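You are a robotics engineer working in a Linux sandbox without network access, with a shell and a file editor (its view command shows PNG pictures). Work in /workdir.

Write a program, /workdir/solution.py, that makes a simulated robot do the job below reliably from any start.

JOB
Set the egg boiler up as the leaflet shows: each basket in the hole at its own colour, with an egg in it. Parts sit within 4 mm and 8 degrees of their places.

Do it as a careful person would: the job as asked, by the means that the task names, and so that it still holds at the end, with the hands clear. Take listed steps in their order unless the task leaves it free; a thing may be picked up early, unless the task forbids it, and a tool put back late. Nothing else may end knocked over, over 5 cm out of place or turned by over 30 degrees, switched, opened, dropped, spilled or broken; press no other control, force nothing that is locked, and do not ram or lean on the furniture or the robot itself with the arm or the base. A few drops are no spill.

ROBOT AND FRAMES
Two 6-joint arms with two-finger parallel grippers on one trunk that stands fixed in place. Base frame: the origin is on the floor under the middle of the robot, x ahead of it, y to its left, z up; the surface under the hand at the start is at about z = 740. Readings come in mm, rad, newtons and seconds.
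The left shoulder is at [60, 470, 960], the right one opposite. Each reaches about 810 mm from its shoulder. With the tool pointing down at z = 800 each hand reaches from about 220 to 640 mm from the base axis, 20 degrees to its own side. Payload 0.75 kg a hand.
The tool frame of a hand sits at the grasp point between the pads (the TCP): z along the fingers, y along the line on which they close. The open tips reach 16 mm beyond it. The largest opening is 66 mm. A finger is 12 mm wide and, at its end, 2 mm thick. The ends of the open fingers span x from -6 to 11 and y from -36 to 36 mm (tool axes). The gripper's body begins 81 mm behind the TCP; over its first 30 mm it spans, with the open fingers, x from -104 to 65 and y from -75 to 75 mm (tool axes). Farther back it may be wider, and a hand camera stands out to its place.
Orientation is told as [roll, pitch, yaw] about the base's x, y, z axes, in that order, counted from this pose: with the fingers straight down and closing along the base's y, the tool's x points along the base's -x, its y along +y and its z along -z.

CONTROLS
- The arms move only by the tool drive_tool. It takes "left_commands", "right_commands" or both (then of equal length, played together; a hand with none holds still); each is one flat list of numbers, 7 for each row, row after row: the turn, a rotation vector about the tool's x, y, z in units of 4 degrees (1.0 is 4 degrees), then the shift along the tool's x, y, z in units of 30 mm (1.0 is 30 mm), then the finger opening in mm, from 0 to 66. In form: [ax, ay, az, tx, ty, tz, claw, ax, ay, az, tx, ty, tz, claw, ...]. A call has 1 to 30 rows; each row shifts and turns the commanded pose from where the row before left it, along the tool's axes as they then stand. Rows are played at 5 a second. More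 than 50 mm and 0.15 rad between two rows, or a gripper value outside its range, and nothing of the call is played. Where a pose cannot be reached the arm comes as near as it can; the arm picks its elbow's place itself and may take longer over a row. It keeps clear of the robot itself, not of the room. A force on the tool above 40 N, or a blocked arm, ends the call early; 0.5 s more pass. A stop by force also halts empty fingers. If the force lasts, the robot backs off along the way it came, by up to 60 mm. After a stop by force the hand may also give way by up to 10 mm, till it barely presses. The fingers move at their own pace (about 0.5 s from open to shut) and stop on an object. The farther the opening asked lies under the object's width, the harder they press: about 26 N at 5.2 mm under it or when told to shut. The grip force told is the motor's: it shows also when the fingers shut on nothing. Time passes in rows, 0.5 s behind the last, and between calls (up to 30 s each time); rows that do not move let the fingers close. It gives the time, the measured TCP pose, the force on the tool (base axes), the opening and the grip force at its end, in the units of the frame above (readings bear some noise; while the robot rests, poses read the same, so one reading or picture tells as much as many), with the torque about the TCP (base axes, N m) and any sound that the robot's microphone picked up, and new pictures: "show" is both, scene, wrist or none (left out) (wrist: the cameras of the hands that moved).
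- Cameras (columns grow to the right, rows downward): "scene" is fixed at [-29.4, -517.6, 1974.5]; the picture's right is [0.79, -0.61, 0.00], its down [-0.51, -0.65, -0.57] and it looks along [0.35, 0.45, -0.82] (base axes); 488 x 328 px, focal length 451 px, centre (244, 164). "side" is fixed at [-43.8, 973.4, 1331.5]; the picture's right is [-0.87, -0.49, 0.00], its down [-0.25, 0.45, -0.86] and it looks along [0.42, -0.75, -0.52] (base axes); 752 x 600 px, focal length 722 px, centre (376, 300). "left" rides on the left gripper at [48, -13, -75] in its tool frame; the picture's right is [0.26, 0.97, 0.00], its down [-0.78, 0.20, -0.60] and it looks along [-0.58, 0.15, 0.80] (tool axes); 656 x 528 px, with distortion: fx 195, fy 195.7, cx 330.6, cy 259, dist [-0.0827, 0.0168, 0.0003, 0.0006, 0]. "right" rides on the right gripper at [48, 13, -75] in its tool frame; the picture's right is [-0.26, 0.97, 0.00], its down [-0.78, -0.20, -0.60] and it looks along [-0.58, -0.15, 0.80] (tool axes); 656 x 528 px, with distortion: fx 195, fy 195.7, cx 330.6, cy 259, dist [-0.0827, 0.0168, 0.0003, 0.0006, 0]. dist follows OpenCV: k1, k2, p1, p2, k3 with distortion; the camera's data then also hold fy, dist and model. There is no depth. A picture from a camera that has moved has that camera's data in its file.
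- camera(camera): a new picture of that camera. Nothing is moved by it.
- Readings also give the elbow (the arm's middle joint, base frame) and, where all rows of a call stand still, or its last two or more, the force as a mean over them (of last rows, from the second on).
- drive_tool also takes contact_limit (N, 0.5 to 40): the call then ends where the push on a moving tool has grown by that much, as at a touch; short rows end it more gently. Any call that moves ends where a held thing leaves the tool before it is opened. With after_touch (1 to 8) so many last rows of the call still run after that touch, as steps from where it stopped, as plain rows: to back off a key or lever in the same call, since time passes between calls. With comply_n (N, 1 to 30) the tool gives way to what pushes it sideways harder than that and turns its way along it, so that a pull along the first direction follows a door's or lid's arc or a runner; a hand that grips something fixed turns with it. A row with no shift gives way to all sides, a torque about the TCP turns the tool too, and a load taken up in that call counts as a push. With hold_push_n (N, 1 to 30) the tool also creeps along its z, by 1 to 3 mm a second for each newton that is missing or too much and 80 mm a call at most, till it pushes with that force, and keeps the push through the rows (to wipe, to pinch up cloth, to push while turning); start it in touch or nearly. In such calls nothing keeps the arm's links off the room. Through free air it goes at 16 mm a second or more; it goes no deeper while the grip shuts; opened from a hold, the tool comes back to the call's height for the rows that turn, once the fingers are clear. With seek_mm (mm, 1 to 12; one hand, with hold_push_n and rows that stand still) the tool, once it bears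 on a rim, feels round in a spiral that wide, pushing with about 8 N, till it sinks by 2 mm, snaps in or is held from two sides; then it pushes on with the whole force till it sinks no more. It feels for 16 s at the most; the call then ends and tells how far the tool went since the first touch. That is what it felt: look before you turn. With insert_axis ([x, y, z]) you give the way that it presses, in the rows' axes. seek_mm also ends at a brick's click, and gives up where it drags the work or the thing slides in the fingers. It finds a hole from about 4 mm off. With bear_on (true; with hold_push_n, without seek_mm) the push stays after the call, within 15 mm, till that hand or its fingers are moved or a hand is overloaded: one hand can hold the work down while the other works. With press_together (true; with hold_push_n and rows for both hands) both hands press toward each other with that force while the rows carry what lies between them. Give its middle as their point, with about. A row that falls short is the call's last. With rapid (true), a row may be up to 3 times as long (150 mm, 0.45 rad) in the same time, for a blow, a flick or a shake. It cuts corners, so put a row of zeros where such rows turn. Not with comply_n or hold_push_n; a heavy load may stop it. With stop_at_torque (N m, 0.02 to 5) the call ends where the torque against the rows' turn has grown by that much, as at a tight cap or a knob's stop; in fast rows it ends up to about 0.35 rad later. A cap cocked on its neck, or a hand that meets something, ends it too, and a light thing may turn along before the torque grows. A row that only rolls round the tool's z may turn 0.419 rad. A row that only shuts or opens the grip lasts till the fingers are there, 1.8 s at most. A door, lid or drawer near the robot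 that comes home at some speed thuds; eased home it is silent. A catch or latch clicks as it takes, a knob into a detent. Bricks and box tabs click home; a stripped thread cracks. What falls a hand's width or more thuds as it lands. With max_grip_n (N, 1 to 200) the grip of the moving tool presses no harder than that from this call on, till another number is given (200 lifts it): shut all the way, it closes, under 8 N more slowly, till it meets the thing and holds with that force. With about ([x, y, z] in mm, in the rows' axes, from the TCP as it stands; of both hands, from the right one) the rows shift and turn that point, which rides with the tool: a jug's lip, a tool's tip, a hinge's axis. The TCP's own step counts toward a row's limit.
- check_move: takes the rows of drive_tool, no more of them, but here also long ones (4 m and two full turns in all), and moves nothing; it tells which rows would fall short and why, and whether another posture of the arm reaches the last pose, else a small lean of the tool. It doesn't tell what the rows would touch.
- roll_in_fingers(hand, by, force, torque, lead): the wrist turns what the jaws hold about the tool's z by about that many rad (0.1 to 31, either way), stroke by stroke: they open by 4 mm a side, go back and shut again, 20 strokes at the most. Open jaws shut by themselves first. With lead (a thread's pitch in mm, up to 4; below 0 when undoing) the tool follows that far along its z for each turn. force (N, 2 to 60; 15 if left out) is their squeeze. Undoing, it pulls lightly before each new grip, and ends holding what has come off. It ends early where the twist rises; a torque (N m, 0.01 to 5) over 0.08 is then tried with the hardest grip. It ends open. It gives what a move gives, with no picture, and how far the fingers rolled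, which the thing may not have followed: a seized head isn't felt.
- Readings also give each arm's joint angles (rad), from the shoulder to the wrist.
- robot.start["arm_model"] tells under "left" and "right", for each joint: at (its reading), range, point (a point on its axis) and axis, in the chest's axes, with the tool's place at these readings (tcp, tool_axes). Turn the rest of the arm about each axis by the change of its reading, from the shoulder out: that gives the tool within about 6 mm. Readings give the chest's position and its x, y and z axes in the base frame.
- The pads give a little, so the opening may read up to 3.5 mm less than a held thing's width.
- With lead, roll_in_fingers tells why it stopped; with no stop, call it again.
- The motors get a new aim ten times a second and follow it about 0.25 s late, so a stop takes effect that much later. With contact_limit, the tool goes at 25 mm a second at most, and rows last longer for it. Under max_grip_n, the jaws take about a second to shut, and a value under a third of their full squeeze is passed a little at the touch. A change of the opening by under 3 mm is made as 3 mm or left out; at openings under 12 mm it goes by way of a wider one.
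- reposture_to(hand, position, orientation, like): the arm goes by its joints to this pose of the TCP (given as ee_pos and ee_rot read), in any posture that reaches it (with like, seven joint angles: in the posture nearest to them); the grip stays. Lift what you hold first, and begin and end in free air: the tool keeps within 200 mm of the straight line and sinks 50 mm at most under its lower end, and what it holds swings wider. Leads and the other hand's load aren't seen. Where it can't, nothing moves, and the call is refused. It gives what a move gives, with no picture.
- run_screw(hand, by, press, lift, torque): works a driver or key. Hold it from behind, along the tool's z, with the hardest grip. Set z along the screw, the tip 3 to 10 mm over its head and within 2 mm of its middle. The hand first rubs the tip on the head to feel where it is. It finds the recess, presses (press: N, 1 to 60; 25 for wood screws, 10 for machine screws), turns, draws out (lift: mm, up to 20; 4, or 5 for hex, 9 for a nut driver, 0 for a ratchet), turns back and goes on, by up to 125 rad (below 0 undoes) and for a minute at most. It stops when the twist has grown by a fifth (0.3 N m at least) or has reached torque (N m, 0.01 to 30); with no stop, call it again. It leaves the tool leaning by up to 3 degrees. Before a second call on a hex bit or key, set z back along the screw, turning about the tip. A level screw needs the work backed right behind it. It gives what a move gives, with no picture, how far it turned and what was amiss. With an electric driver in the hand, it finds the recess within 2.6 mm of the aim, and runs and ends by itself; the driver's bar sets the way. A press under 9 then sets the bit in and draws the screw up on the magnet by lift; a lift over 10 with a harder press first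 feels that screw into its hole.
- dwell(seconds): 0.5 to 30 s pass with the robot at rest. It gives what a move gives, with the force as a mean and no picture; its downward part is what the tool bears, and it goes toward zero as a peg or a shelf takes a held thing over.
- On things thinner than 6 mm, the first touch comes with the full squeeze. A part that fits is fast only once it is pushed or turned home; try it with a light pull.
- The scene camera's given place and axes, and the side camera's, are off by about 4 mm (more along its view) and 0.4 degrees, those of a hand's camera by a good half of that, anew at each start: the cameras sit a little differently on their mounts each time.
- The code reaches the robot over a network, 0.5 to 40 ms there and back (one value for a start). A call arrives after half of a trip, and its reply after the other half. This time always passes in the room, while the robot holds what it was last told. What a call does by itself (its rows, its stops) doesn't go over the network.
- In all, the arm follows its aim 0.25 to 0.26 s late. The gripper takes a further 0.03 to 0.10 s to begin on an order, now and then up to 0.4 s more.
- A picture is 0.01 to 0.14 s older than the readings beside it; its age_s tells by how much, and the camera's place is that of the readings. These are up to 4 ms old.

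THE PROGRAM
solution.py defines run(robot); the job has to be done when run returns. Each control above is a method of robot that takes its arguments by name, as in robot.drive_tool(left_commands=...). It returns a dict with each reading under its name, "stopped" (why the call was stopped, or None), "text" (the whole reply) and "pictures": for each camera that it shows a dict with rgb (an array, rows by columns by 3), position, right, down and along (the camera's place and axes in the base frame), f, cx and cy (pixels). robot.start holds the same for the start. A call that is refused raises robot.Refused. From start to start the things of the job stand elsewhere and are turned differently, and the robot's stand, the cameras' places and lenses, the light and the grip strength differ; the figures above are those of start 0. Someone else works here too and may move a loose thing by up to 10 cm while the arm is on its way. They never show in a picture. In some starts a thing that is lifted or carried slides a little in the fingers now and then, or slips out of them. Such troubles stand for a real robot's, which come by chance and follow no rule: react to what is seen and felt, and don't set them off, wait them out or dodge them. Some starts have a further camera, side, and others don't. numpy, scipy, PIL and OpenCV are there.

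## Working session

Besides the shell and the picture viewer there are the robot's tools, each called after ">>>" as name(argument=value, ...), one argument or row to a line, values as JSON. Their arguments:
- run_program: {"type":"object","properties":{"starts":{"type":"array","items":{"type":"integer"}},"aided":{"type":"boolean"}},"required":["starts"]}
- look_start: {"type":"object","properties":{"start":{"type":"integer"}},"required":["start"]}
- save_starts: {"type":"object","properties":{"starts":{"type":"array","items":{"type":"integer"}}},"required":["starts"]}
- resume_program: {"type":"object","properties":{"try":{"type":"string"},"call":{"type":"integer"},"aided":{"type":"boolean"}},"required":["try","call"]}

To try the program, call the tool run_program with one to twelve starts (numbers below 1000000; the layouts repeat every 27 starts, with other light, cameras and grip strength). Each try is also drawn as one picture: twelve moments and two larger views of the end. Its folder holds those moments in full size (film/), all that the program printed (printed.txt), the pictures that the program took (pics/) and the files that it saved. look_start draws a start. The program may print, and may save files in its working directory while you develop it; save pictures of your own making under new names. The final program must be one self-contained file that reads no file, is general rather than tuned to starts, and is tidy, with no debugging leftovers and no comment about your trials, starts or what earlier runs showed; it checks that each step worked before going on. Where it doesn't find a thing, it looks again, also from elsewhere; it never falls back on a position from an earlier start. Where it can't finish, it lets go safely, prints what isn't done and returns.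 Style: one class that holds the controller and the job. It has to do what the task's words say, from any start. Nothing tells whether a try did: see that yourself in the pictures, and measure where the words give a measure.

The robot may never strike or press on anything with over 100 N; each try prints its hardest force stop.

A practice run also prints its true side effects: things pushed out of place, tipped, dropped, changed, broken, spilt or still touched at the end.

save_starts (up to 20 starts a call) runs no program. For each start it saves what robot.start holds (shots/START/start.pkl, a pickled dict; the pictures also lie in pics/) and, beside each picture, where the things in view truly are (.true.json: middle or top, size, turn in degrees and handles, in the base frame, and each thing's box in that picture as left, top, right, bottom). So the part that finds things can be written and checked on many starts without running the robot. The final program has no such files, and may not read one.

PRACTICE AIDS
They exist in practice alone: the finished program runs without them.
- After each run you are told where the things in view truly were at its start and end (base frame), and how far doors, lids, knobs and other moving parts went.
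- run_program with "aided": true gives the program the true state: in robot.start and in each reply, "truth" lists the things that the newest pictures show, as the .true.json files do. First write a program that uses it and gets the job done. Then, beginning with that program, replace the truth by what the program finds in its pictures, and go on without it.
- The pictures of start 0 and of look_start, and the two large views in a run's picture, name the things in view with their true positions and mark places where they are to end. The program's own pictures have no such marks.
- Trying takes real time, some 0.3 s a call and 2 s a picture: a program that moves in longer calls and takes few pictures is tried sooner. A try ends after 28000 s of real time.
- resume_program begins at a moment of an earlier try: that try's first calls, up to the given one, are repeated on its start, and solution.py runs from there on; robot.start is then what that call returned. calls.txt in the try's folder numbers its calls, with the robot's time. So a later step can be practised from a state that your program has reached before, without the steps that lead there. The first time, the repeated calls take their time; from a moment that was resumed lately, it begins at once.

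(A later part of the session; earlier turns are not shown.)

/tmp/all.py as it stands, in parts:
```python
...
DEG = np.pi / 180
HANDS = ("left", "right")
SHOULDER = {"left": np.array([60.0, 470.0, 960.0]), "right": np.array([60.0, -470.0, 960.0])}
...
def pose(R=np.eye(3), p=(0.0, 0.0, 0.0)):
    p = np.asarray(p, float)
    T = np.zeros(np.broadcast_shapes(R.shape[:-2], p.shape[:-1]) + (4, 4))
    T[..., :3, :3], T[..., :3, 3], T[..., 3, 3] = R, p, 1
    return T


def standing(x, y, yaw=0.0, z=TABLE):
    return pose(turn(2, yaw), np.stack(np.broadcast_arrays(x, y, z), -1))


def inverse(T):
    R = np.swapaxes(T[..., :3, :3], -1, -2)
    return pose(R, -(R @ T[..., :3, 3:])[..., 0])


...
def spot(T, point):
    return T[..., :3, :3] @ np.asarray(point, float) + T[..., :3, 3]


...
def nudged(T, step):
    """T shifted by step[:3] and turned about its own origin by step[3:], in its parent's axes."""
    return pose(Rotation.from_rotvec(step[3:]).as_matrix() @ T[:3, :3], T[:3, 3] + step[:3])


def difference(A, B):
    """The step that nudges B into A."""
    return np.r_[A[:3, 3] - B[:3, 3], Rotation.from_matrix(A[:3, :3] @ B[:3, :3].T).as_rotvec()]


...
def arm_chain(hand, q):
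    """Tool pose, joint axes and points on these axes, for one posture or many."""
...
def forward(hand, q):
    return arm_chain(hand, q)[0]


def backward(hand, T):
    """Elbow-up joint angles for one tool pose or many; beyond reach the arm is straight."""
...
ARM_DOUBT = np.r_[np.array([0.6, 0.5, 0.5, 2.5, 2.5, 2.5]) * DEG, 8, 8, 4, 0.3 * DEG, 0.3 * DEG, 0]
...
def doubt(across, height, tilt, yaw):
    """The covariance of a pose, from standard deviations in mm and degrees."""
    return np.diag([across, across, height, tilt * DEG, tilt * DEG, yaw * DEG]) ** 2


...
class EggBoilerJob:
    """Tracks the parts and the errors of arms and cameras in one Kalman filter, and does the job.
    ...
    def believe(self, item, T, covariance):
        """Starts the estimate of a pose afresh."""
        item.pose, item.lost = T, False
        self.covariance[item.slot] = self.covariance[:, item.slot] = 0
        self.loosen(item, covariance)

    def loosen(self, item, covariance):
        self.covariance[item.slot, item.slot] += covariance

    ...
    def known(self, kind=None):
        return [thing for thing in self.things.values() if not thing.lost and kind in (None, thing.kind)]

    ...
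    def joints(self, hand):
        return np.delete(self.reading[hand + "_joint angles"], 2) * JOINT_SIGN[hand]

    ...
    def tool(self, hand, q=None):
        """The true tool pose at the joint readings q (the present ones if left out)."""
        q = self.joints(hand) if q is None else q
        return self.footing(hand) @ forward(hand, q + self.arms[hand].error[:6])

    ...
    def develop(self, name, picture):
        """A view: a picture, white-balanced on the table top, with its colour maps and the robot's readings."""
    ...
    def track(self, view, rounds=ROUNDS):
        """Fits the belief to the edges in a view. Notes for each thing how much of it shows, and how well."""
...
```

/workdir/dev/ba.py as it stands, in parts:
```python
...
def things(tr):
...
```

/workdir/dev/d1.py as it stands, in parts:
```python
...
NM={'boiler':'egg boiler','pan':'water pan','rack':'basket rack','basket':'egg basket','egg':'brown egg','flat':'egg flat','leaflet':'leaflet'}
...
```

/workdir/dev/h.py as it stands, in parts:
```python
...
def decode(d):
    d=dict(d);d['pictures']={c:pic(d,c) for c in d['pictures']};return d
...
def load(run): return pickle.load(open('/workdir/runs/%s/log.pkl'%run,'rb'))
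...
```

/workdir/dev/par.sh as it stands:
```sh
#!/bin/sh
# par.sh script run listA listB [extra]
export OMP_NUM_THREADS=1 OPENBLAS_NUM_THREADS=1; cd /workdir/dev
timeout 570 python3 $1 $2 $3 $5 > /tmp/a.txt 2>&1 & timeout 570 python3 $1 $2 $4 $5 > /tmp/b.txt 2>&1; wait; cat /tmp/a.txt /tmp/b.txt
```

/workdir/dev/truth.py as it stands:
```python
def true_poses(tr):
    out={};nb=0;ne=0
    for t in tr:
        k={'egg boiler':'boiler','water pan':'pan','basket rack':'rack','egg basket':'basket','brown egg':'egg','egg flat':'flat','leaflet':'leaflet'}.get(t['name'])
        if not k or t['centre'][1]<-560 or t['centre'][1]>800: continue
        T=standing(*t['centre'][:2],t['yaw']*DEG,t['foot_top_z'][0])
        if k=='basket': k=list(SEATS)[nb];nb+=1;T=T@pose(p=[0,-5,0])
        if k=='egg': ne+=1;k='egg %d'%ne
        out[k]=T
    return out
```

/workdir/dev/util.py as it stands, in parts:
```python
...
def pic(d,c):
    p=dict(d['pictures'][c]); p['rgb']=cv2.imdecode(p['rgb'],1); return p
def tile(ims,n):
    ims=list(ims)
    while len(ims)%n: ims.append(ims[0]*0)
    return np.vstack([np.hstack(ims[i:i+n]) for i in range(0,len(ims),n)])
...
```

```bash
cd /workdir/dev && cat > k1.py <<'E'
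from h import *
from d1 import NM
# true hand poses from pictures, against true things
def restore(job,s):
    job.covariance=s['P'].astype(float)
    for n,d in s['things'].items(): vars(job.things[n]).update(d)
    for n,d in s['cameras'].items(): vars(job.cameras[n]).update(d)
    for h,d in s['arms'].items(): vars(job.arms[h]).update(d);job.arms[h].load=job.things.get(d['load'])
if __name__=='__main__':
 for st in sys.argv[2].split(','):
  f,L=load('%s_start%s'%(sys.argv[1],st));job=EggBoilerJob(Record(start=decode(f)));out=[];base=None;n=0
  for k,e in enumerate(L):
    if 'reply' not in e: continue
    if e['call']!='camera': job.reading=e['reply'];continue
    h=e['args']['camera']
    if k<20 or h not in HANDS: continue
    n+=1
    if n>170: break
    restore(job,e['before']);base=base or e['before']
    job.arms[h].error=base['arms'][h]['error'].copy();job.cameras[h].pose=base['cameras'][h]['pose']
    job.covariance[:]=0
    for t in job.things.values():
        if t.pose is None: continue
        if t.holder: job.believe(t,t.pose,doubt(3,3,3,3));continue
        c=spot(t.pose,(0,5*(t.kind=='basket'),28*(t.kind=='egg')));xs=[x for x in e['reply']['truth'] if x['name']==NM[t.kind]]
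        x=xs and min(xs,key=lambda x:np.linalg.norm(x['centre'][:2]-c[:2]))
        if t.kind=='leaflet': continue
        if not xs or np.linalg.norm(x['centre'][:2]-c[:2])>25 or x['tilt']>1: t.lost=True;continue
        yaw=x['yaw']*DEG
        T=standing(*x['centre'][:2],yaw,x['foot_top_z'][0])@pose(p=(0,-5*(t.kind=='basket'),0))
        job.believe(t,T,doubt(.4,.3,.2,.4))
    job.loosen(job.arms[h],np.diag(np.r_[np.array([.4,.4,.4,1.5,1.5,1.5])*DEG,np.zeros(6)])**2)
    if out and out[-1]['h']==h and 0: job.arms[h].error=out[-1]['err'].copy()
    v=job.develop(h,pic(e['reply'],h));P=job.covariance.copy();job.track(v);job.covariance=P;job.track(v)
    sh=sum(t.shown for t in job.known() if not t.holder);m=sum(t.shown*t.match for t in job.known() if not t.holder)/(sh+1)
    sl=job.arms[h].slot
    out.append(dict(k=k+1,h=h,q=job.joints(h),err=job.arms[h].error.copy(),P=job.covariance[sl,sl],tool=v.tools[h],cam=v.camera,shown=sh,match=m,load=job.arms[h].load and job.arms[h].load.kind,base=base['arms'][h]['error'],mount=base['cameras'][h]['pose']))
  pickle.dump(out,open('/tmp/k1_%s.pkl'%st,'wb'))
E
time ./par.sh k1.py 009 45,21 14,30; python3 - <<'E'
from h import *
np.set_printoptions(precision=2,floatmode='fixed',sign=' ')
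for o in pickle.load(open('/tmp/k1_45.pkl','rb')): print(o['k'],o['h'][0],o['q'],(o['err']-o['base'])[:6]/DEG,'%d %.2f'%(o['shown'],o['match']),o['load'])
E
```

```text
22 l [ 0.34  0.80  0.99 -0.10  1.40  1.94] [ 0.00 -0.09  0.16  0.08 -0.16  0.45] 400 0.79 None
24 l [ 0.34  0.84  1.00 -0.10  1.36  1.96] [ 0.12 -0.12  0.08  0.09 -0.09  0.39] 310 0.79 None
30 l [ 0.34  0.87  1.04 -0.11  1.29  1.96] [ 0.01 -0.03 -0.02  0.04 -0.07  0.36] 231 0.74 None
32 l [ 0.34  0.87  1.04 -0.11  1.29  1.96] [-0.02 -0.05 -0.01  0.03  0.05  0.40] 167 0.83 pan
37 l [ 0.34  0.81  0.99 -0.10  1.40  1.95] [ 0.15 -0.06  0.10 -0.17  0.02  0.55] 225 0.85 pan
39 l [-0.33  0.36  1.62 -0.10  1.15  1.40] [-0.02 -0.10  0.50  0.11 -0.15 -0.04] 146 0.73 pan
41 l [-0.34  0.40  1.64 -0.09  1.08  1.36] [-0.04 -0.24  0.78  0.12 -0.43 -0.03] 142 0.72 pan
43 l [-0.34  0.45  1.66 -0.08  1.03  1.36] [-0.15 -0.28  0.92  0.41 -0.64 -0.35] 134 0.69 pan
49 l [-0.34  0.48  1.69 -0.07  0.96  1.35] [-0.45 -0.12  0.78  1.10 -0.39 -1.02] 103 0.70 pan
51 l [-0.34  0.49  1.69 -0.07  0.95  1.34] [-0.28 -0.36  0.79  0.76 -0.56 -0.54] 179 0.66 None
56 l [-0.34  0.40  1.65 -0.07  1.08  1.34] [-0.16 -0.21  0.66  0.45 -0.32 -0.32] 279 0.67 None
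58 l [ 0.54  0.22  1.92 -0.10  1.07 -0.92] [ 0.22  0.03  0.06 -0.04 -0.26  0.55] 251 0.83 None
60 l [ 0.55  0.26  1.96 -0.10  0.99 -0.92] [ 0.26  0.02  0.09 -0.23 -0.27  0.66] 243 0.83 None
65 l [ 0.55  0.31  1.98 -0.12  0.91 -0.91] [ 0.24  0.09  0.11 -0.16 -0.26  0.71] 222 0.82 None
67 l [ 0.55  0.31  1.98 -0.12  0.91 -0.91] [ 0.00  0.00  0.00  0.00  0.00  0.00] 0 0.00 rack
72 l [ 0.55  0.21  1.94 -0.11  1.06 -0.92] [ 0.00  0.00  0.00  0.00  0.00  0.00] 0 0.00 rack
74 l [-0.28  0.58  1.11 -0.11  1.48 -1.71] [ 0.03 -0.08  0.34 -0.07 -0.13  0.41] 221 0.75 rack
76 l [-0.28  0.61  1.13 -0.11  1.44 -1.71] [-0.03 -0.23  0.56  0.15 -0.23  0.23] 277 0.76 rack
78 l [-0.28  0.63  1.17 -0.11  1.38 -1.72] [ 0.03 -0.26  0.75  0.06 -0.43  0.40] 302 0.76 rack
80 l [-0.28  0.65  1.21 -0.11  1.32 -1.72] [ 0.07 -0.29  0.61  0.02 -0.37  0.43] 255 0.75 rack
87 l [-0.28  0.68  1.24 -0.12  1.25 -1.72] [ 0.16 -0.38  0.80 -0.05 -0.61  0.37] 207 0.76 rack
89 l [-0.28  0.69  1.24 -0.12  1.26 -1.72] [ 0.17 -0.36  0.77 -0.00 -0.53  0.34] 412 0.72 None
94 l [-0.28  0.65  1.15 -0.12  1.39 -1.72] [-0.06 -0.28  0.67  0.21 -0.32  0.35] 540 0.70 None
96 l [-0.69  0.39  1.62 -0.09  1.20 -1.89] [-0.02 -0.25  0.61  0.10 -0.10  0.01] 371 0.77 None
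98 l [-0.69  0.42  1.65 -0.09  1.13 -1.88] [-0.00 -0.23  0.65  0.11 -0.12  0.11] 349 0.76 None
103 l [-0.69  0.46  1.68 -0.09  1.06 -1.87] [-0.02 -0.31  0.81  0.06 -0.45  0.07] 297 0.75 None
105 l [-0.69  0.46  1.68 -0.10  1.06 -1.87] [-0.12 -0.26  0.82  0.26 -0.54 -0.28] 184 0.75 basket
110 l [-0.69  0.39  1.62 -0.10  1.19 -1.87] [-0.17 -0.31  0.74  0.33 -0.31 -0.35] 267 0.77 basket
112 l [-0.15  0.93  0.49 -0.12  1.77 -1.59] [ 1.13  0.11 -0.05  0.15 -0.33  0.60] 560 0.71 basket
114 l [-0.16  0.94  0.55 -0.10  1.72 -1.59] [ 0.76 -0.06  0.19  0.13 -0.30  0.50] 517 0.71 basket
116 l [-0.16  0.93  0.67 -0.11  1.61 -1.60] [ 0.17 -0.30  0.79  0.12 -0.34  0.45] 438 0.73 basket
124 l [-0.16  0.93  0.74 -0.10  1.52 -1.60] [ 0.04 -0.47  1.00  0.02 -0.54  0.50] 391 0.72 basket
126 l [-0.16  0.95  0.73 -0.09  1.55 -1.60] [ 0.00 -0.55  1.15  0.06 -0.49  0.42] 429 0.72 None
131 l [-0.16  0.97  0.51 -0.10  1.74 -1.60] [ 0.94  0.07 -0.00  0.30 -0.27  0.61] 550 0.73 None
133 l [-1.00  0.80  0.89 -0.11  1.52  0.26] [-0.14 -0.16  0.60 -0.18 -0.08 -0.20] 383 0.82 None
135 l [-1.00  0.83  0.91 -0.10  1.47  0.26] [-0.10 -0.23  0.64 -0.08 -0.10 -0.14] 381 0.81 None
141 l [-1.00  0.86  0.95 -0.10  1.41  0.26] [-0.12 -0.21  0.75 -0.03 -0.22 -0.26] 315 0.79 None
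143 l [-1.00  0.86  0.95 -0.10  1.40  0.26] [-0.05 -0.18  0.63 -0.20 -0.20 -0.27] 192 0.76 basket
148 l [-1.00  0.82  0.89 -0.09  1.52  0.26] [-0.06 -0.21  0.39 -0.16  0.02 -0.24] 270 0.81 basket
150 l [-0.26  0.90  0.43 -0.11  1.78 -1.69] [ 1.24  0.06 -0.03  0.09 -0.32  0.68] 525 0.68 basket
152 l [-0.27  0.93  0.48 -0.10  1.73 -1.70] [ 1.01 -0.02  0.09 -0.05 -0.36  0.71] 510 0.70 basket
154 l [-0.28  0.95  0.53 -0.11  1.70 -1.74] [ 0.79 -0.10  0.30  0.08 -0.30  0.63] 453 0.71 basket
156 l [-0.28  1.03  0.46 -0.10  1.73 -1.74] [-0.09  0.16 -0.38  0.31 -0.38  1.54] 381 0.49 basket
164 l [-0.26  1.00  0.60 -0.15  1.61 -1.73] [ 0.41 -0.21  0.51  0.17 -0.29  0.65] 353 0.69 basket
166 l [-0.28  1.00  0.57 -0.17  1.64 -1.74] [ 0.60 -0.18  0.46  0.10 -0.25  0.60] 473 0.72 None
171 l [-0.28  0.99  0.43 -0.17  1.76 -1.75] [ 1.28  0.04 -0.15  0.13 -0.20  0.75] 567 0.72 None
176 l [-0.73  0.19  1.49 -0.10  1.28  0.10] [ 0.43 -0.26  0.27 -0.71  0.24  0.63] 692 0.76 None
178 l [-0.81  0.22  1.40 -0.09  1.60  0.02] [ 0.06 -0.17  0.43 -0.14  0.06 -0.05] 630 0.75 None
180 l [-1.03  0.13  1.57 -0.02  1.27 -0.22] [ 0.39 -0.23  0.24 -0.73  0.12  0.53] 639 0.73 None
182 l [-0.31  0.65  1.04 -0.09  1.53  0.12] [ 0.02 -0.07  0.33 -0.06  0.02  0.50] 552 0.73 None
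184 l [-0.01  0.82  0.86 -0.58  1.73  2.01] [-0.06 -0.16  0.38  0.47  0.21  0.30] 667 0.73 None
186 l [-0.60  0.72  1.04  0.42  1.59 -1.81] [ 0.24 -0.42  0.90 -0.11 -0.60 -0.13] 588 0.74 None
191 l [-0.32  0.37  1.23 -0.11  1.35  0.12] [ 0.13 -0.01  0.17 -0.20  0.11  0.25] 617 0.73 None
193 l [-0.28  0.39  1.13 -0.10  1.68  0.15] [ 0.04  0.09  0.01 -0.05  0.17  0.34] 713 0.74 None
195 l [-0.55  0.13  1.56 -0.04  1.25 -0.12] [ 0.04 -0.18  0.39 -0.15  0.04  0.12] 678 0.73 None
real	2m27.842s
user	3m54.848s
sys	0m1.235s
```

```bash
cd /workdir/dev && python3 - <<'E'
from h import *
np.set_printoptions(precision=2,floatmode='fixed',sign=' ')
for st in (45,14,21,30):
  O=pickle.load(open('/tmp/k1_%d.pkl'%st,'rb'))
  for h in HANDS:
    S=sorted([o for o in O if o['h']==h and o['shown']>330 and o['match']>.67],key=lambda o:o['q'][2])
    if not S: continue
    print(st,h,len(S),S[0]['base']/np.r_[[DEG]*6,1,1,1,[DEG]*3])
    for o in S[::len(S)//14+1]:
        d=difference(o['tool'],forward(h,o['q']))
        print('%4d'%o['k'],o['q'],(backward(h,o['tool'])-o['q'])/DEG,np.round(d[:3],1),d[3:]/DEG)
E
```

```text
45 left 28 [ -1.25   0.02  -0.18   5.33  -3.78  -3.61 -12.69  -7.93   0.95   0.16   0.23   0.00]
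 150 [-0.26  0.90  0.43 -0.11  1.78 -1.69] [-1.16 -5.25 10.22  5.61 -8.94 -3.99] [ 6.70  5.80 -1.50] [ 3.92 -4.97  4.43]
 112 [-0.15  0.93  0.49 -0.12  1.77 -1.59] [-1.14 -5.11 10.03  5.61 -8.88 -3.92] [ 4.90  7.10 -3.10] [ 4.87 -4.53  4.01]
 114 [-0.16  0.94  0.55 -0.10  1.72 -1.59] [-1.53 -4.82  9.43  5.56 -8.52 -4.14] [ 3.30  3.60 -2.60] [ 4.91 -4.64  3.27]
 116 [-0.16  0.93  0.67 -0.11  1.61 -1.60] [-2.14 -4.40  8.79  5.56 -8.09 -4.19] [-0.30 -1.70 -3.70] [ 4.98 -4.43  2.16]
 184 [-0.01  0.82  0.86 -0.58  1.73  2.01] [-2.23 -3.52  6.73  5.86 -6.64 -2.79] [ -4.90  -3.30 -13.80] [ 6.82 -1.32  2.62]
  22 [ 0.34  0.80  0.99 -0.10  1.40  1.94] [-1.68 -3.49  6.49  5.64 -6.89 -3.63] [-2.50  2.90 -1.10] [ 6.49 -1.74  0.93]
 193 [-0.28  0.39  1.13 -0.10  1.68  0.15] [-2.67 -1.79  3.02  5.36 -4.64 -4.72] [ 2.60 -3.80 -2.60] [ 4.29 -4.69  2.46]
  89 [-0.28  0.69  1.24 -0.12  1.26 -1.72] [-2.37 -2.17  4.24  5.43 -5.98 -4.57] [ 0.20 -3.20 -2.60] [ 3.94 -4.99  0.59]
 195 [-0.55  0.13  1.56 -0.04  1.25 -0.12] [-3.20 -1.11  1.67  5.73 -3.90 -5.63] [ 1.40 -7.80  1.60] [ 1.86 -5.25  1.55]
  98 [-0.69  0.42  1.65 -0.09  1.13 -1.88] [-3.13 -0.78  1.67  5.42 -4.31 -5.37] [-0.20 -8.50 -2.70] [ 1.66 -5.67 -0.24]
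14 left 99 [-0.74 -0.69  0.16  3.64  1.70  0.65 13.56 -7.92  0.66  0.33  0.54 -0.00]
 156 [-1.00  0.81  0.88 -0.06  1.42  0.00] [-0.82  3.03 -5.39  3.58  4.72  0.51] [ 4.20  1.30 -2.00] [ 3.88 -1.77 -1.79]
 216 [-0.40  0.61  1.10 -0.10  1.38 -1.92] [-1.27  2.49 -3.85  3.82  3.57  0.32] [ 2.10  0.40 -3.80] [ 4.32  0.51 -2.33]
 542 [-0.42  0.71  1.17 -0.06  1.25 -2.08] [-1.31  1.89 -3.09  4.01  3.47  0.37] [ 0.30  1.20 -2.30] [ 4.39  0.48 -2.94]
 228 [-0.39  0.68  1.22 -0.10  1.20 -1.92] [-1.28  1.70 -2.71  4.05  2.93 -0.01] [ 0.50  1.00 -3.10] [ 4.23  0.27 -2.73]
 350 [-0.18  0.57  1.25 -0.03  1.36  1.12] [-1.40  2.01 -3.14  3.78  3.40  0.21] [ 1.20  0.50 -1.40] [ 4.04  1.51 -2.48]
 310 [-0.29  0.55  1.27 -0.05  1.29 -1.89] [-1.45  1.65 -2.45  4.17  2.79 -0.11] [ 0.70  1.10 -2.30] [ 4.46  0.67 -2.36]
 410 [-0.30  0.57  1.32 -0.05  1.21 -1.92] [-1.39  1.57 -2.46  4.22  2.92 -0.12] [ 0.70  1.40 -1.70] [ 4.44  0.68 -2.59]
 416 [-0.30  0.60  1.36 -0.05  1.15 -1.92] [-1.29  1.39 -2.21  4.02  2.75 -0.13] [ 0.30  1.50 -1.80] [ 4.13  0.69 -2.70]
 138 [-0.17  0.53  1.40 -0.08  1.18 -1.63] [-1.46  1.77 -2.83  4.10  3.17  0.01] [ 1.20  0.40 -1.90] [ 4.12  1.37 -3.00]
 506 [-0.47  0.42  1.44 -0.17  1.40 -2.15] [-1.01  2.45 -3.88  3.78  4.12 -0.04] [ 4.30  3.30 -0.90] [ 4.31  0.73 -2.58]
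 108 [-0.93  0.43  1.74 -0.06  0.94 -1.64] [-0.58  1.17 -2.00  3.37  2.92  1.17] [ 4.00  3.00 -0.50] [ 3.30 -1.01 -3.71]
 273 [-0.25  0.17  1.95 -0.08  0.99  1.23] [-1.51  1.41 -1.86  4.04  2.30  0.05] [ 1.70  1.50 -1.30] [ 3.75  0.90 -3.76]
 312 [-0.66 -0.01  2.20 -0.09  0.95 -0.91] [-1.02  1.27 -1.25  3.76  1.70  0.58] [ 3.20  4.00 -1.90] [ 3.42 -0.52 -3.85]
21 left 58 [ 0.09  0.26  0.35 -0.83 -1.23 -1.87 -1.15  1.17  3.95 -0.14  0.04 -0.00]
 202 [-0.76  0.95  0.37  0.21  1.51 -0.65] [ 0.28 -1.37  2.97 -1.05 -2.19 -1.85] [ 0.20 -1.00 -1.60] [-1.69  0.36  1.35]
 224 [-0.76  0.99  0.52  0.21  1.40 -0.68] [ 0.19 -0.92  2.01 -0.92 -1.79 -1.98] [-0.30 -1.40 -1.30] [-1.73  0.19  1.65]
  93 [-0.78  0.92  0.61  0.02  1.61 -2.26] [ 0.11 -0.73  1.62 -0.59 -1.51 -1.87] [-0.20 -1.10 -1.20] [-0.89 -0.04  1.94]
 219 [-0.76  0.98  0.69  0.23  1.24 -0.71] [ 0.20 -0.76  1.86 -0.90 -1.79 -1.95] [-0.80 -0.90 -2.10] [-1.74  0.21  1.75]
 572 [-0.93  0.97  0.75  0.64  1.03 -1.07] [ 0.30 -0.65  1.39 -0.89 -1.38 -2.01] [-0.40  0.20 -1.90] [-2.20  0.64  1.16]
 592 [-0.64  0.89  0.90 -0.58  0.91  1.06] [ 0.10 -0.52  1.07 -0.87 -1.13 -1.40] [ 0.70  0.10  1.30] [-0.96  1.00  1.99]
 522 [-0.75  0.79  1.01  0.29  1.27  1.78] [ 0.11 -0.28  0.75 -0.68 -0.89 -1.80] [-1.00 -0.90 -1.70] [-1.22 -0.04  1.75]
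 188 [-1.04  0.74  1.13 -0.35  1.22  1.48] [ 0.07 -0.30  0.74 -0.83 -1.10 -1.80] [-0.60 -1.60  0.00] [-0.41  0.71  2.39]
 542 [-0.75  0.52  1.30  0.02  1.33 -2.15] [-0.05 -0.38  0.89 -0.35 -1.22 -2.14] [-0.90 -1.40 -1.30] [-0.75 -0.31  2.16]
 555 [-0.75  0.57  1.40  0.01  1.18 -2.25] [ 0.06 -0.49  1.21 -0.72 -1.68 -1.98] [-1.30 -1.30 -1.60] [-1.15 -0.25  2.31]
 373 [-0.99  0.50  1.45 -0.00  1.21  0.87] [ 0.17 -0.27  0.68 -1.17 -1.11 -1.50] [-1.70 -1.80 -1.00] [-1.16  0.52  2.11]
  75 [-0.31 -0.05  2.29  0.01  0.92  1.36] [ 0.37 -0.23  0.41 -1.10 -0.85 -1.57] [ 0.20 -1.30 -0.60] [-1.03 -0.39  2.62]
21 right 17 [  0.32   0.24  -0.04  -2.01  -4.19  -0.36 -13.52   0.89   1.58  -0.32  -0.16   0.00]
 297 [ 0.58  1.03  0.47  0.66  1.30 -1.06] [ 2.07 -4.88  9.87 -2.05 -8.57 -2.60] [-5.30 11.20 -3.30] [-0.45 -4.36 -1.19]
 356 [ 0.90  1.03  0.55  0.47  1.06 -0.67] [ 1.66 -3.08  6.31 -2.02 -7.28 -1.00] [-4.30  8.60  1.70] [ 1.32 -4.36 -0.63]
 301 [ 0.58  1.04  0.58  0.70  1.21 -1.14] [ 1.68 -4.35  8.67 -2.07 -8.01 -2.11] [-3.10  6.00 -3.70] [-0.98 -4.39 -1.61]
 416 [ 0.86  0.92  0.61  0.16  1.57  2.47] [ 1.93 -2.76  5.69 -2.81 -6.84  0.65] [-3.50 11.20 -2.50] [ 1.13 -4.50  0.31]
 431 [ 0.86  0.89  0.68  0.17  1.52  2.45] [ 1.98 -2.38  4.92 -2.82 -6.50  0.90] [-3.70 11.40 -2.50] [ 1.12 -4.52  0.18]
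 424 [ 0.86  0.90  0.80  0.17  1.39  2.44] [ 1.70 -1.84  4.13 -2.36 -6.28  0.68] [-2.40 10.50 -3.30] [ 1.36 -4.30  0.42]
 456 [ 0.69  0.72  1.13  0.04  1.35 -0.09] [ 1.66 -1.74  3.65 -2.37 -5.86  0.97] [-0.80  8.50 -2.80] [ 0.76 -4.50  1.28]
 183 [ 1.08  0.54  1.37  0.00  1.31  1.89] [ 1.99 -0.30  0.86 -2.27 -4.09  1.28] [-3.40 13.30 -2.10] [ 2.17 -3.55  1.54]
 154 [ 0.59  0.32  1.82  0.05  1.06 -1.45] [ 2.09 -1.26  2.27 -2.32 -5.02  1.57] [-0.10  8.80 -1.70] [ 0.60 -4.44  1.68]
30 left 95 [-0.69  0.03  0.12  2.14 -0.03 -0.73  2.03  1.38  0.60 -0.06 -0.21  0.00]
 246 [-0.41  1.02  0.43 -0.38  1.59  1.34] [-0.80  0.40 -0.89  2.32  0.30 -0.86] [-0.00 -0.90 -2.30] [ 2.09 -0.82  0.17]
 533 [-0.31  0.95  0.57 -0.04  1.65 -1.69] [-0.75  0.66 -1.03  2.36  0.74 -0.92] [ 0.20  0.70 -1.40] [ 2.38 -0.37  0.30]
 381 [-0.30  0.98  0.61 -0.05  1.60 -1.70] [-0.97  0.49 -0.98  2.47  0.78 -1.03] [-0.40 -1.00  0.00] [ 2.50 -0.46  0.01]
 389 [-0.30  0.98  0.67 -0.05  1.52 -1.70] [-0.88  0.39 -0.81  2.41  0.56 -1.05] [ 0.20 -0.50  0.00] [ 2.37 -0.57 -0.02]
 565 [-0.31  0.96  0.69 -0.05  1.51 -1.73] [-0.83  0.65 -1.16  2.46  0.83 -1.03] [ 0.40  0.10 -0.70] [ 2.46 -0.44 -0.00]
 361 [-0.30  0.90  0.73 -0.04  1.51 -1.73] [-0.84  0.48 -0.89  2.47  0.70 -1.06] [ 0.20  0.10 -0.40] [ 2.44 -0.44  0.08]
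 340 [-0.30  0.89  0.75 -0.07  1.49 -1.53] [-0.76  0.61 -1.16  2.48  0.98 -1.19] [ 0.30  0.90 -0.40] [ 2.49 -0.28  0.22]
 207 [-0.19  1.01  0.76 -0.73  1.45 -1.47] [-0.79  0.24 -0.58  2.33  0.17 -0.95] [-2.00 -1.50 -4.60] [ 2.32 -0.06 -0.63]
 346 [-0.30  0.92  0.79 -0.08  1.43 -1.53] [-0.68  0.25 -0.56  2.35  0.57 -1.06] [ 0.10  1.30 -0.10] [ 2.31 -0.38  0.03]
 266 [-0.57  0.75  0.89  0.12  1.20 -0.48] [-0.73  0.34 -0.55  2.25  0.35 -0.67] [ 0.60 -1.00  0.50] [ 1.75 -1.07 -0.21]
 332 [-0.39  0.52  0.97 -0.04  1.38  0.00] [-0.93  0.15 -0.07  2.38 -0.20 -0.89] [ 0.60 -1.10 -1.00] [ 1.94 -0.92  0.11]
  79 [-0.45  0.67  1.11 -0.04  1.34 -1.89] [-0.87  0.24 -0.15  2.47  0.16 -1.01] [-0.00  0.40 -1.50] [ 2.26 -0.83 -0.38]
 467 [-1.08  0.62  1.41 -0.03  1.08 -0.36] [-0.70  0.13  0.03  2.42 -0.07 -0.83] [ 1.10  0.90 -1.30] [ 1.08 -1.85 -0.93]
 114 [-0.97  0.50  1.62 -0.03  1.03  0.76] [-0.59  0.26 -0.07  2.20 -0.02 -0.66] [ 1.60  1.20 -1.80] [ 1.19 -1.46 -1.08]
30 right 4 [ 0.25  0.48 -0.11 -0.28  1.35  0.73  6.75 -2.62  6.53 -0.11  0.14  0.00]
 288 [ 0.76  0.24  1.86  0.01  1.00 -1.69] [-0.70  0.92 -1.67  0.11  2.98 -0.32] [ 2.00 -4.20  1.10] [-1.46  1.70 -0.41]
 302 [ 0.77  0.24  1.87  0.00  0.99 -1.69] [-0.52  0.94 -1.34 -0.08  2.38 -0.17] [ 1.70 -3.60 -0.50] [-1.42  1.39 -0.31]
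 290 [ 0.76  0.27  1.90  0.00  0.92 -1.70] [-0.69  0.98 -1.52  0.22  2.78 -0.45] [ 1.70 -4.10 -0.30] [-1.42  1.75 -0.36]
 295 [ 0.77  0.32  1.93  0.00  0.85 -1.70] [-0.66  0.99 -1.48  0.19  2.73 -0.52] [ 1.60 -4.10 -0.90] [-1.45  1.72 -0.25]
```

```bash
cd /workdir/dev && export OMP_NUM_THREADS=1 OPENBLAS_NUM_THREADS=1 && cat > k2.py <<'E'
from h import *
from scipy.optimize import least_squares
def jac(h,q):
    T,a,p=arm_chain(h,q);return np.concatenate([np.cross(a,T[:,None,:3,3]-p),a],-1).transpose(0,2,1)
D=[]
for st in (45,14,21,30):
  O=pickle.load(open('/tmp/k1_%d.pkl'%st,'rb'))
  for h in HANDS:
    S=[o for o in O if o['h']==h and o['shown']>200 and o['match']>.67]
    if len(S)<10: continue
    q=np.array([o['q'] for o in S]);tool=np.array([o['tool'] for o in S]);J=jac(h,q)
    C=J@np.array([o['P'][:6,:6] for o in S])@J.transpose(0,2,1)+doubt(.2,.2,.04,.04)
    D.append(Record(st=st,h=h,q=q,tool=tool,W=np.linalg.inv(np.linalg.cholesky(C)),base=S[0]['base'],k=[o['k'] for o in S]))
def model(d,x,mode,lim=.18,lam=0,at=0,rot=1,order=np.inf):
    q=d.q+x[:6]
    if mode=='base':
        s=pose(p=SHOULDER[d.h]);T=nudged(s,x[6:12])@inverse(s)@forward(d.h,q)
    else:
        sc=np.array([1e-3]*3+[1]*3);J=jac(d.h,d.q+at*x[:6])*sc[:,None]
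        dq=(J.transpose(0,2,1)@np.linalg.solve(J@J.transpose(0,2,1)+lam*np.eye(6),np.tile(x[6:12]*sc*([1]*3+[rot]*3),(len(q),1))[...,None]))[...,0]
        dq*=np.minimum(1,lim/(np.linalg.norm(dq,order,axis=1)+1e-9))[:,None]
        T=forward(d.h,q+dq)
    return T@nudged(np.eye(4),x[12:])
def err(d,x,*a,**k):
    T=model(d,x,*a,**k);return np.c_[(d.tool-T)[:,:3,3],Rotation.from_matrix(d.tool[:,:3,:3]@T[:,:3,:3].transpose(0,2,1)).as_rotvec()]
PR=np.r_[ARM_DOUBT[:9],.3*DEG,.3*DEG,.3*DEG,1,1,1,.2*DEG,.2*DEG,.2*DEG]
def fit(d,*a,**k):
    return least_squares(lambda x:np.r_[(d.W@err(d,x,*a,**k)[...,None]).ravel(),x/PR],np.r_[d.base,np.zeros(6)],loss='soft_l1',x_scale=PR)
if __name__=='__main__':
  print([(d.st,d.h,len(d.q)) for d in D])
  for mode,k in [('base',{}),('j',{}),('j',dict(rot=0)),('j',dict(at=1)),('j',dict(lim=.17)),('j',dict(lim=.19)),('j',dict(lim=.2)),('j',dict(lim=.22,order=2)),('j',dict(lam=1e-5)),('j',dict(lam=1e-4)),('j',dict(lam=4e-4))]:
    print(mode,k,np.array([fit(d,mode,**k).cost for d in D]))
E
python3 k2.py
```

```text
[(45, 'left', 43), (14, 'left', 140), (21, 'left', 88), (21, 'right', 44), (30, 'left', 124)]
base {} [319.54 407.12 175.31 118.68 221.36]
j {} [252.13 427.6  181.41 119.62 227.47]
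j {'rot': 0} [270.77 488.89 186.25 130.57 259.16]
j {'at': 1} [253.69 432.8  181.6  119.61 228.04]
j {'lim': 0.17} [235.49 427.6  181.41 120.54 227.47]
j {'lim': 0.19} [267.56 427.6  181.41 119.51 227.47]
j {'lim': 0.2} [284.99 427.6  181.41 119.66 227.47]
j {'lim': 0.22, 'order': 2} [251.07 427.6  181.41 119.75 227.47]
j {'lam': 1e-05} [252.72 427.7  181.11 119.27 227.34]
j {'lam': 0.0001} [258.04 428.66 179.01 117.87 226.31]
j {'lam': 0.0004} [275.73 432.27 176.23 125.94 224.27]
```

```bash
cd /workdir/dev && export OMP_NUM_THREADS=1 OPENBLAS_NUM_THREADS=1 && python3 - <<'E'
from k2 import *
np.set_printoptions(precision=2,floatmode='fixed',sign=' ')
for d in (D[0],D[3]):
    ok=d.q[:,2]>(.8 if d.st==45 else 0)
    s=fit(Record(**{**vars(d),'q':d.q[ok],'tool':d.tool[ok],'W':d.W[ok]}),'base');print(s.cost,s.x/np.r_[[DEG]*6,1,1,1,[DEG]*3,1,1,1,[DEG]*3])
    E=err(d,s.x,'base');n=0
    for k,q,e,W in zip(d.k,d.q,E,d.W):
        n+=1
        if d.st==45 or n%3==0: print('%4d'%k,q,np.round(e[:3],1),e[3:]/DEG,'%.1f'%np.linalg.norm(W@e))
E
```

```text
70.35814201069124 [ -1.28  -0.15  -0.07   5.27  -3.72  -3.62 -13.21  -5.44  -0.01   0.28   0.26  -0.15  -0.38  -0.09   0.21   0.11   0.08  -0.01]
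  22 [ 0.34  0.80  0.99 -0.10  1.40  1.94] [ 0.30 -0.10  0.00] [-0.02 -0.21 -0.32] 3.1
  24 [ 0.34  0.84  1.00 -0.10  1.36  1.96] [ 0.10  1.00  0.70] [-0.02 -0.24 -0.15] 3.2
  30 [ 0.34  0.87  1.04 -0.11  1.29  1.96] [ 0.80 -0.10  0.40] [-0.07 -0.23 -0.23] 2.8
  37 [ 0.34  0.81  0.99 -0.10  1.40  1.95] [-0.30  0.30  0.10] [-0.31 -0.14 -0.22] 2.5
  58 [ 0.54  0.22  1.92 -0.10  1.07 -0.92] [ 0.10 -0.10 -0.20] [ 0.06 -0.08 -0.18] 0.7
  60 [ 0.55  0.26  1.96 -0.10  0.99 -0.92] [ 0.10 -0.50 -0.20] [-0.08 -0.15 -0.15] 1.3
  65 [ 0.55  0.31  1.98 -0.12  0.91 -0.91] [-0.30 -0.60 -0.70] [-0.07 -0.04 -0.24] 1.9
  74 [-0.28  0.58  1.11 -0.11  1.48 -1.71] [ 0.50 -1.00 -0.30] [-0.01  0.15 -0.22] 2.3
  76 [-0.28  0.61  1.13 -0.11  1.44 -1.71] [-0.00 -0.60  0.00] [ 0.18  0.03 -0.12] 1.3
  78 [-0.28  0.63  1.17 -0.11  1.38 -1.72] [-0.30 -0.30 -0.70] [ 0.08 -0.01 -0.22] 2.2
  80 [-0.28  0.65  1.21 -0.11  1.32 -1.72] [ 0.20 -0.20  0.30] [ 0.01 -0.07 -0.21] 1.6
  87 [-0.28  0.68  1.24 -0.12  1.25 -1.72] [ 0.20  0.30  0.30] [-0.09 -0.20 -0.04] 1.8
  89 [-0.28  0.69  1.24 -0.12  1.26 -1.72] [ 0.20  0.60  0.30] [-0.04 -0.16 -0.01] 1.8
  94 [-0.28  0.65  1.15 -0.12  1.39 -1.72] [-0.30 -0.60 -0.10] [ 0.22 -0.03 -0.30] 2.6
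  96 [-0.69  0.39  1.62 -0.09  1.20 -1.89] [-0.30 -0.20  0.20] [ 0.23  0.10  0.06] 1.8
  98 [-0.69  0.42  1.65 -0.09  1.13 -1.88] [-0.40  0.20 -0.00] [ 0.26  0.12 -0.04] 2.3
 103 [-0.69  0.46  1.68 -0.09  1.06 -1.87] [-0.50 -0.10 -0.10] [ 0.06 -0.04  0.01] 1.1
 110 [-0.69  0.39  1.62 -0.10  1.19 -1.87] [-0.60 -0.40  0.00] [ 0.30 -0.14  0.18] 2.0
 112 [-0.15  0.93  0.49 -0.12  1.77 -1.59] [ 4.60 10.60 -0.20] [ 0.12 -0.22  0.73] 20.8
 114 [-0.16  0.94  0.55 -0.10  1.72 -1.59] [ 3.00  6.90  0.20] [ 0.09 -0.19  0.44] 13.7
 116 [-0.16  0.93  0.67 -0.11  1.61 -1.60] [-0.40  1.30 -0.70] [ 0.13  0.02 -0.11] 3.7
 124 [-0.16  0.93  0.74 -0.10  1.52 -1.60] [-0.80 -0.30 -0.00] [ 0.02 -0.15 -0.30] 3.6
 126 [-0.16  0.95  0.73 -0.09  1.55 -1.60] [-1.60 -0.40  0.00] [ 0.06 -0.07 -0.26] 4.8
 131 [-0.16  0.97  0.51 -0.10  1.74 -1.60] [ 4.00  9.30 -0.10] [ 0.26 -0.18  0.52] 19.8
 133 [-1.00  0.80  0.89 -0.11  1.52  0.26] [-0.50 -0.70 -0.40] [ 0.02  0.07  0.24] 2.6
 135 [-1.00  0.83  0.91 -0.10  1.47  0.26] [ 0.10 -0.20  0.20] [ 0.02 -0.03  0.21] 1.7
 141 [-1.00  0.86  0.95 -0.10  1.41  0.26] [-0.20  0.00 -0.50] [ 0.05 -0.08  0.30] 2.3
 148 [-1.00  0.82  0.89 -0.09  1.52  0.26] [ 0.50 -0.80  1.20] [-0.08 -0.01  0.35] 3.5
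 150 [-0.26  0.90  0.43 -0.11  1.78 -1.69] [  6.30  11.20   0.40] [ 0.07 -0.26  0.76] 22.0
 152 [-0.27  0.93  0.48 -0.10  1.73 -1.70] [ 5.20  8.60  0.50] [-0.09 -0.26  0.47] 17.6
 154 [-0.28  0.95  0.53 -0.11  1.70 -1.74] [ 3.80  7.00  0.10] [ 0.04 -0.17  0.35] 14.4
 164 [-0.26  1.00  0.60 -0.15  1.61 -1.73] [ 1.70  3.80  0.10] [ 0.13 -0.14 -0.06] 8.5
 166 [-0.28  1.00  0.57 -0.17  1.64 -1.74] [ 2.60  5.30  0.00] [ 0.06 -0.11  0.19] 11.7
 171 [-0.28  0.99  0.43 -0.17  1.76 -1.75] [  7.00  11.50   1.20] [ 0.04 -0.29  0.71] 26.4
 176 [-0.73  0.19  1.49 -0.10  1.28  0.10] [ 1.20  1.00  1.60] [-0.33  0.33  0.07] 3.5
 178 [-0.81  0.22  1.40 -0.09  1.60  0.02] [ 0.50 -0.10  0.30] [ 0.05  0.08  0.28] 2.5
 180 [-1.03  0.13  1.57 -0.02  1.27 -0.22] [ 1.80  0.10  1.50] [-0.25  0.38  0.15] 3.8
 182 [-0.31  0.65  1.04 -0.09  1.53  0.12] [-0.10 -0.20 -0.30] [ 0.03  0.09 -0.32] 2.4
 184 [-0.01  0.82  0.86 -0.58  1.73  2.01] [-0.70  0.60 -0.60] [ 0.24  0.11 -0.21] 3.8
 186 [-0.60  0.72  1.04  0.42  1.59 -1.81] [ 0.80  1.10 -0.30] [-0.20 -0.08  0.21] 3.1
 191 [-0.32  0.37  1.23 -0.11  1.35  0.12] [ 0.70  0.20 -0.10] [-0.05  0.11  0.08] 1.4
 193 [-0.28  0.39  1.13 -0.10  1.68  0.15] [ 1.10 -0.40  0.10] [ 0.04  0.10 -0.14] 2.3
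 195 [-0.55  0.13  1.56 -0.04  1.25 -0.12] [-0.10 -0.20  0.10] [ 0.02  0.07  0.12] 1.2
118.68263571673879 [  0.32   0.26  -0.43  -2.31  -3.71  -0.38 -14.99   2.74  -0.29  -0.12  -0.04   0.07  -0.01  -0.04   0.96   0.03  -0.07  -0.00]
 159 [ 0.59  0.37  1.84  0.06  1.00 -1.46] [ 0.60  1.30  0.80] [ 0.06 -0.00 -0.18] 3.7
 183 [ 1.08  0.54  1.37  0.00  1.31  1.89] [ 0.80 -0.40  0.50] [-0.05  0.22 -0.06] 2.3
 288 [ 1.31  0.79  1.24 -0.59  1.52  2.19] [-0.50 -0.20 -0.20] [-0.08  0.00  0.16] 1.7
 299 [ 0.58  1.03  0.56  0.69  1.25 -1.11] [-1.80  1.20  0.10] [-0.52 -0.23  0.14] 4.7
 314 [ 0.58  1.08  0.63  0.71  1.16 -1.18] [-0.10 -0.50 -0.10] [-0.26  0.12 -0.27] 2.3
 323 [-0.17  0.29  2.09  0.82  1.18 -2.26] [-0.10  1.60  0.60] [-0.05  0.00 -0.10] 3.2
 341 [ 0.91  1.05  0.58  0.49  1.00 -0.70] [ 0.50 -0.80  0.00] [ 0.08  0.16 -0.02] 1.9
 356 [ 0.90  1.03  0.55  0.47  1.06 -0.67] [ 0.00 -1.00  1.00] [ 0.04 -0.06  0.27] 3.0
 406 [ 0.92  0.54  1.57 -0.14  1.15 -1.11] [ 0.20 -0.10 -0.00] [ 0.11 -0.08  0.03] 1.0
 416 [ 0.86  0.92  0.61  0.16  1.57  2.47] [-0.60  0.40 -0.20] [-0.13 -0.20  0.14] 2.0
 426 [ 0.86  0.91  0.80  0.18  1.38  2.43] [ 0.30  0.50  0.30] [ 0.12 -0.17 -0.15] 2.4
 458 [ 0.44  0.88  0.96  0.53  1.57 -1.99] [-0.50  0.60 -0.40] [-0.07  0.18 -0.09] 2.2
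 464 [ 0.67  0.69  1.41  0.07  0.94 -0.16] [ 0.40  0.20  0.40] [ 0.10 -0.29 -0.02] 2.5
 493 [ 1.12  0.92  1.09  0.04  1.04  0.09] [ 0.30  0.00  0.10] [ 0.36  0.39  0.20] 2.3
```

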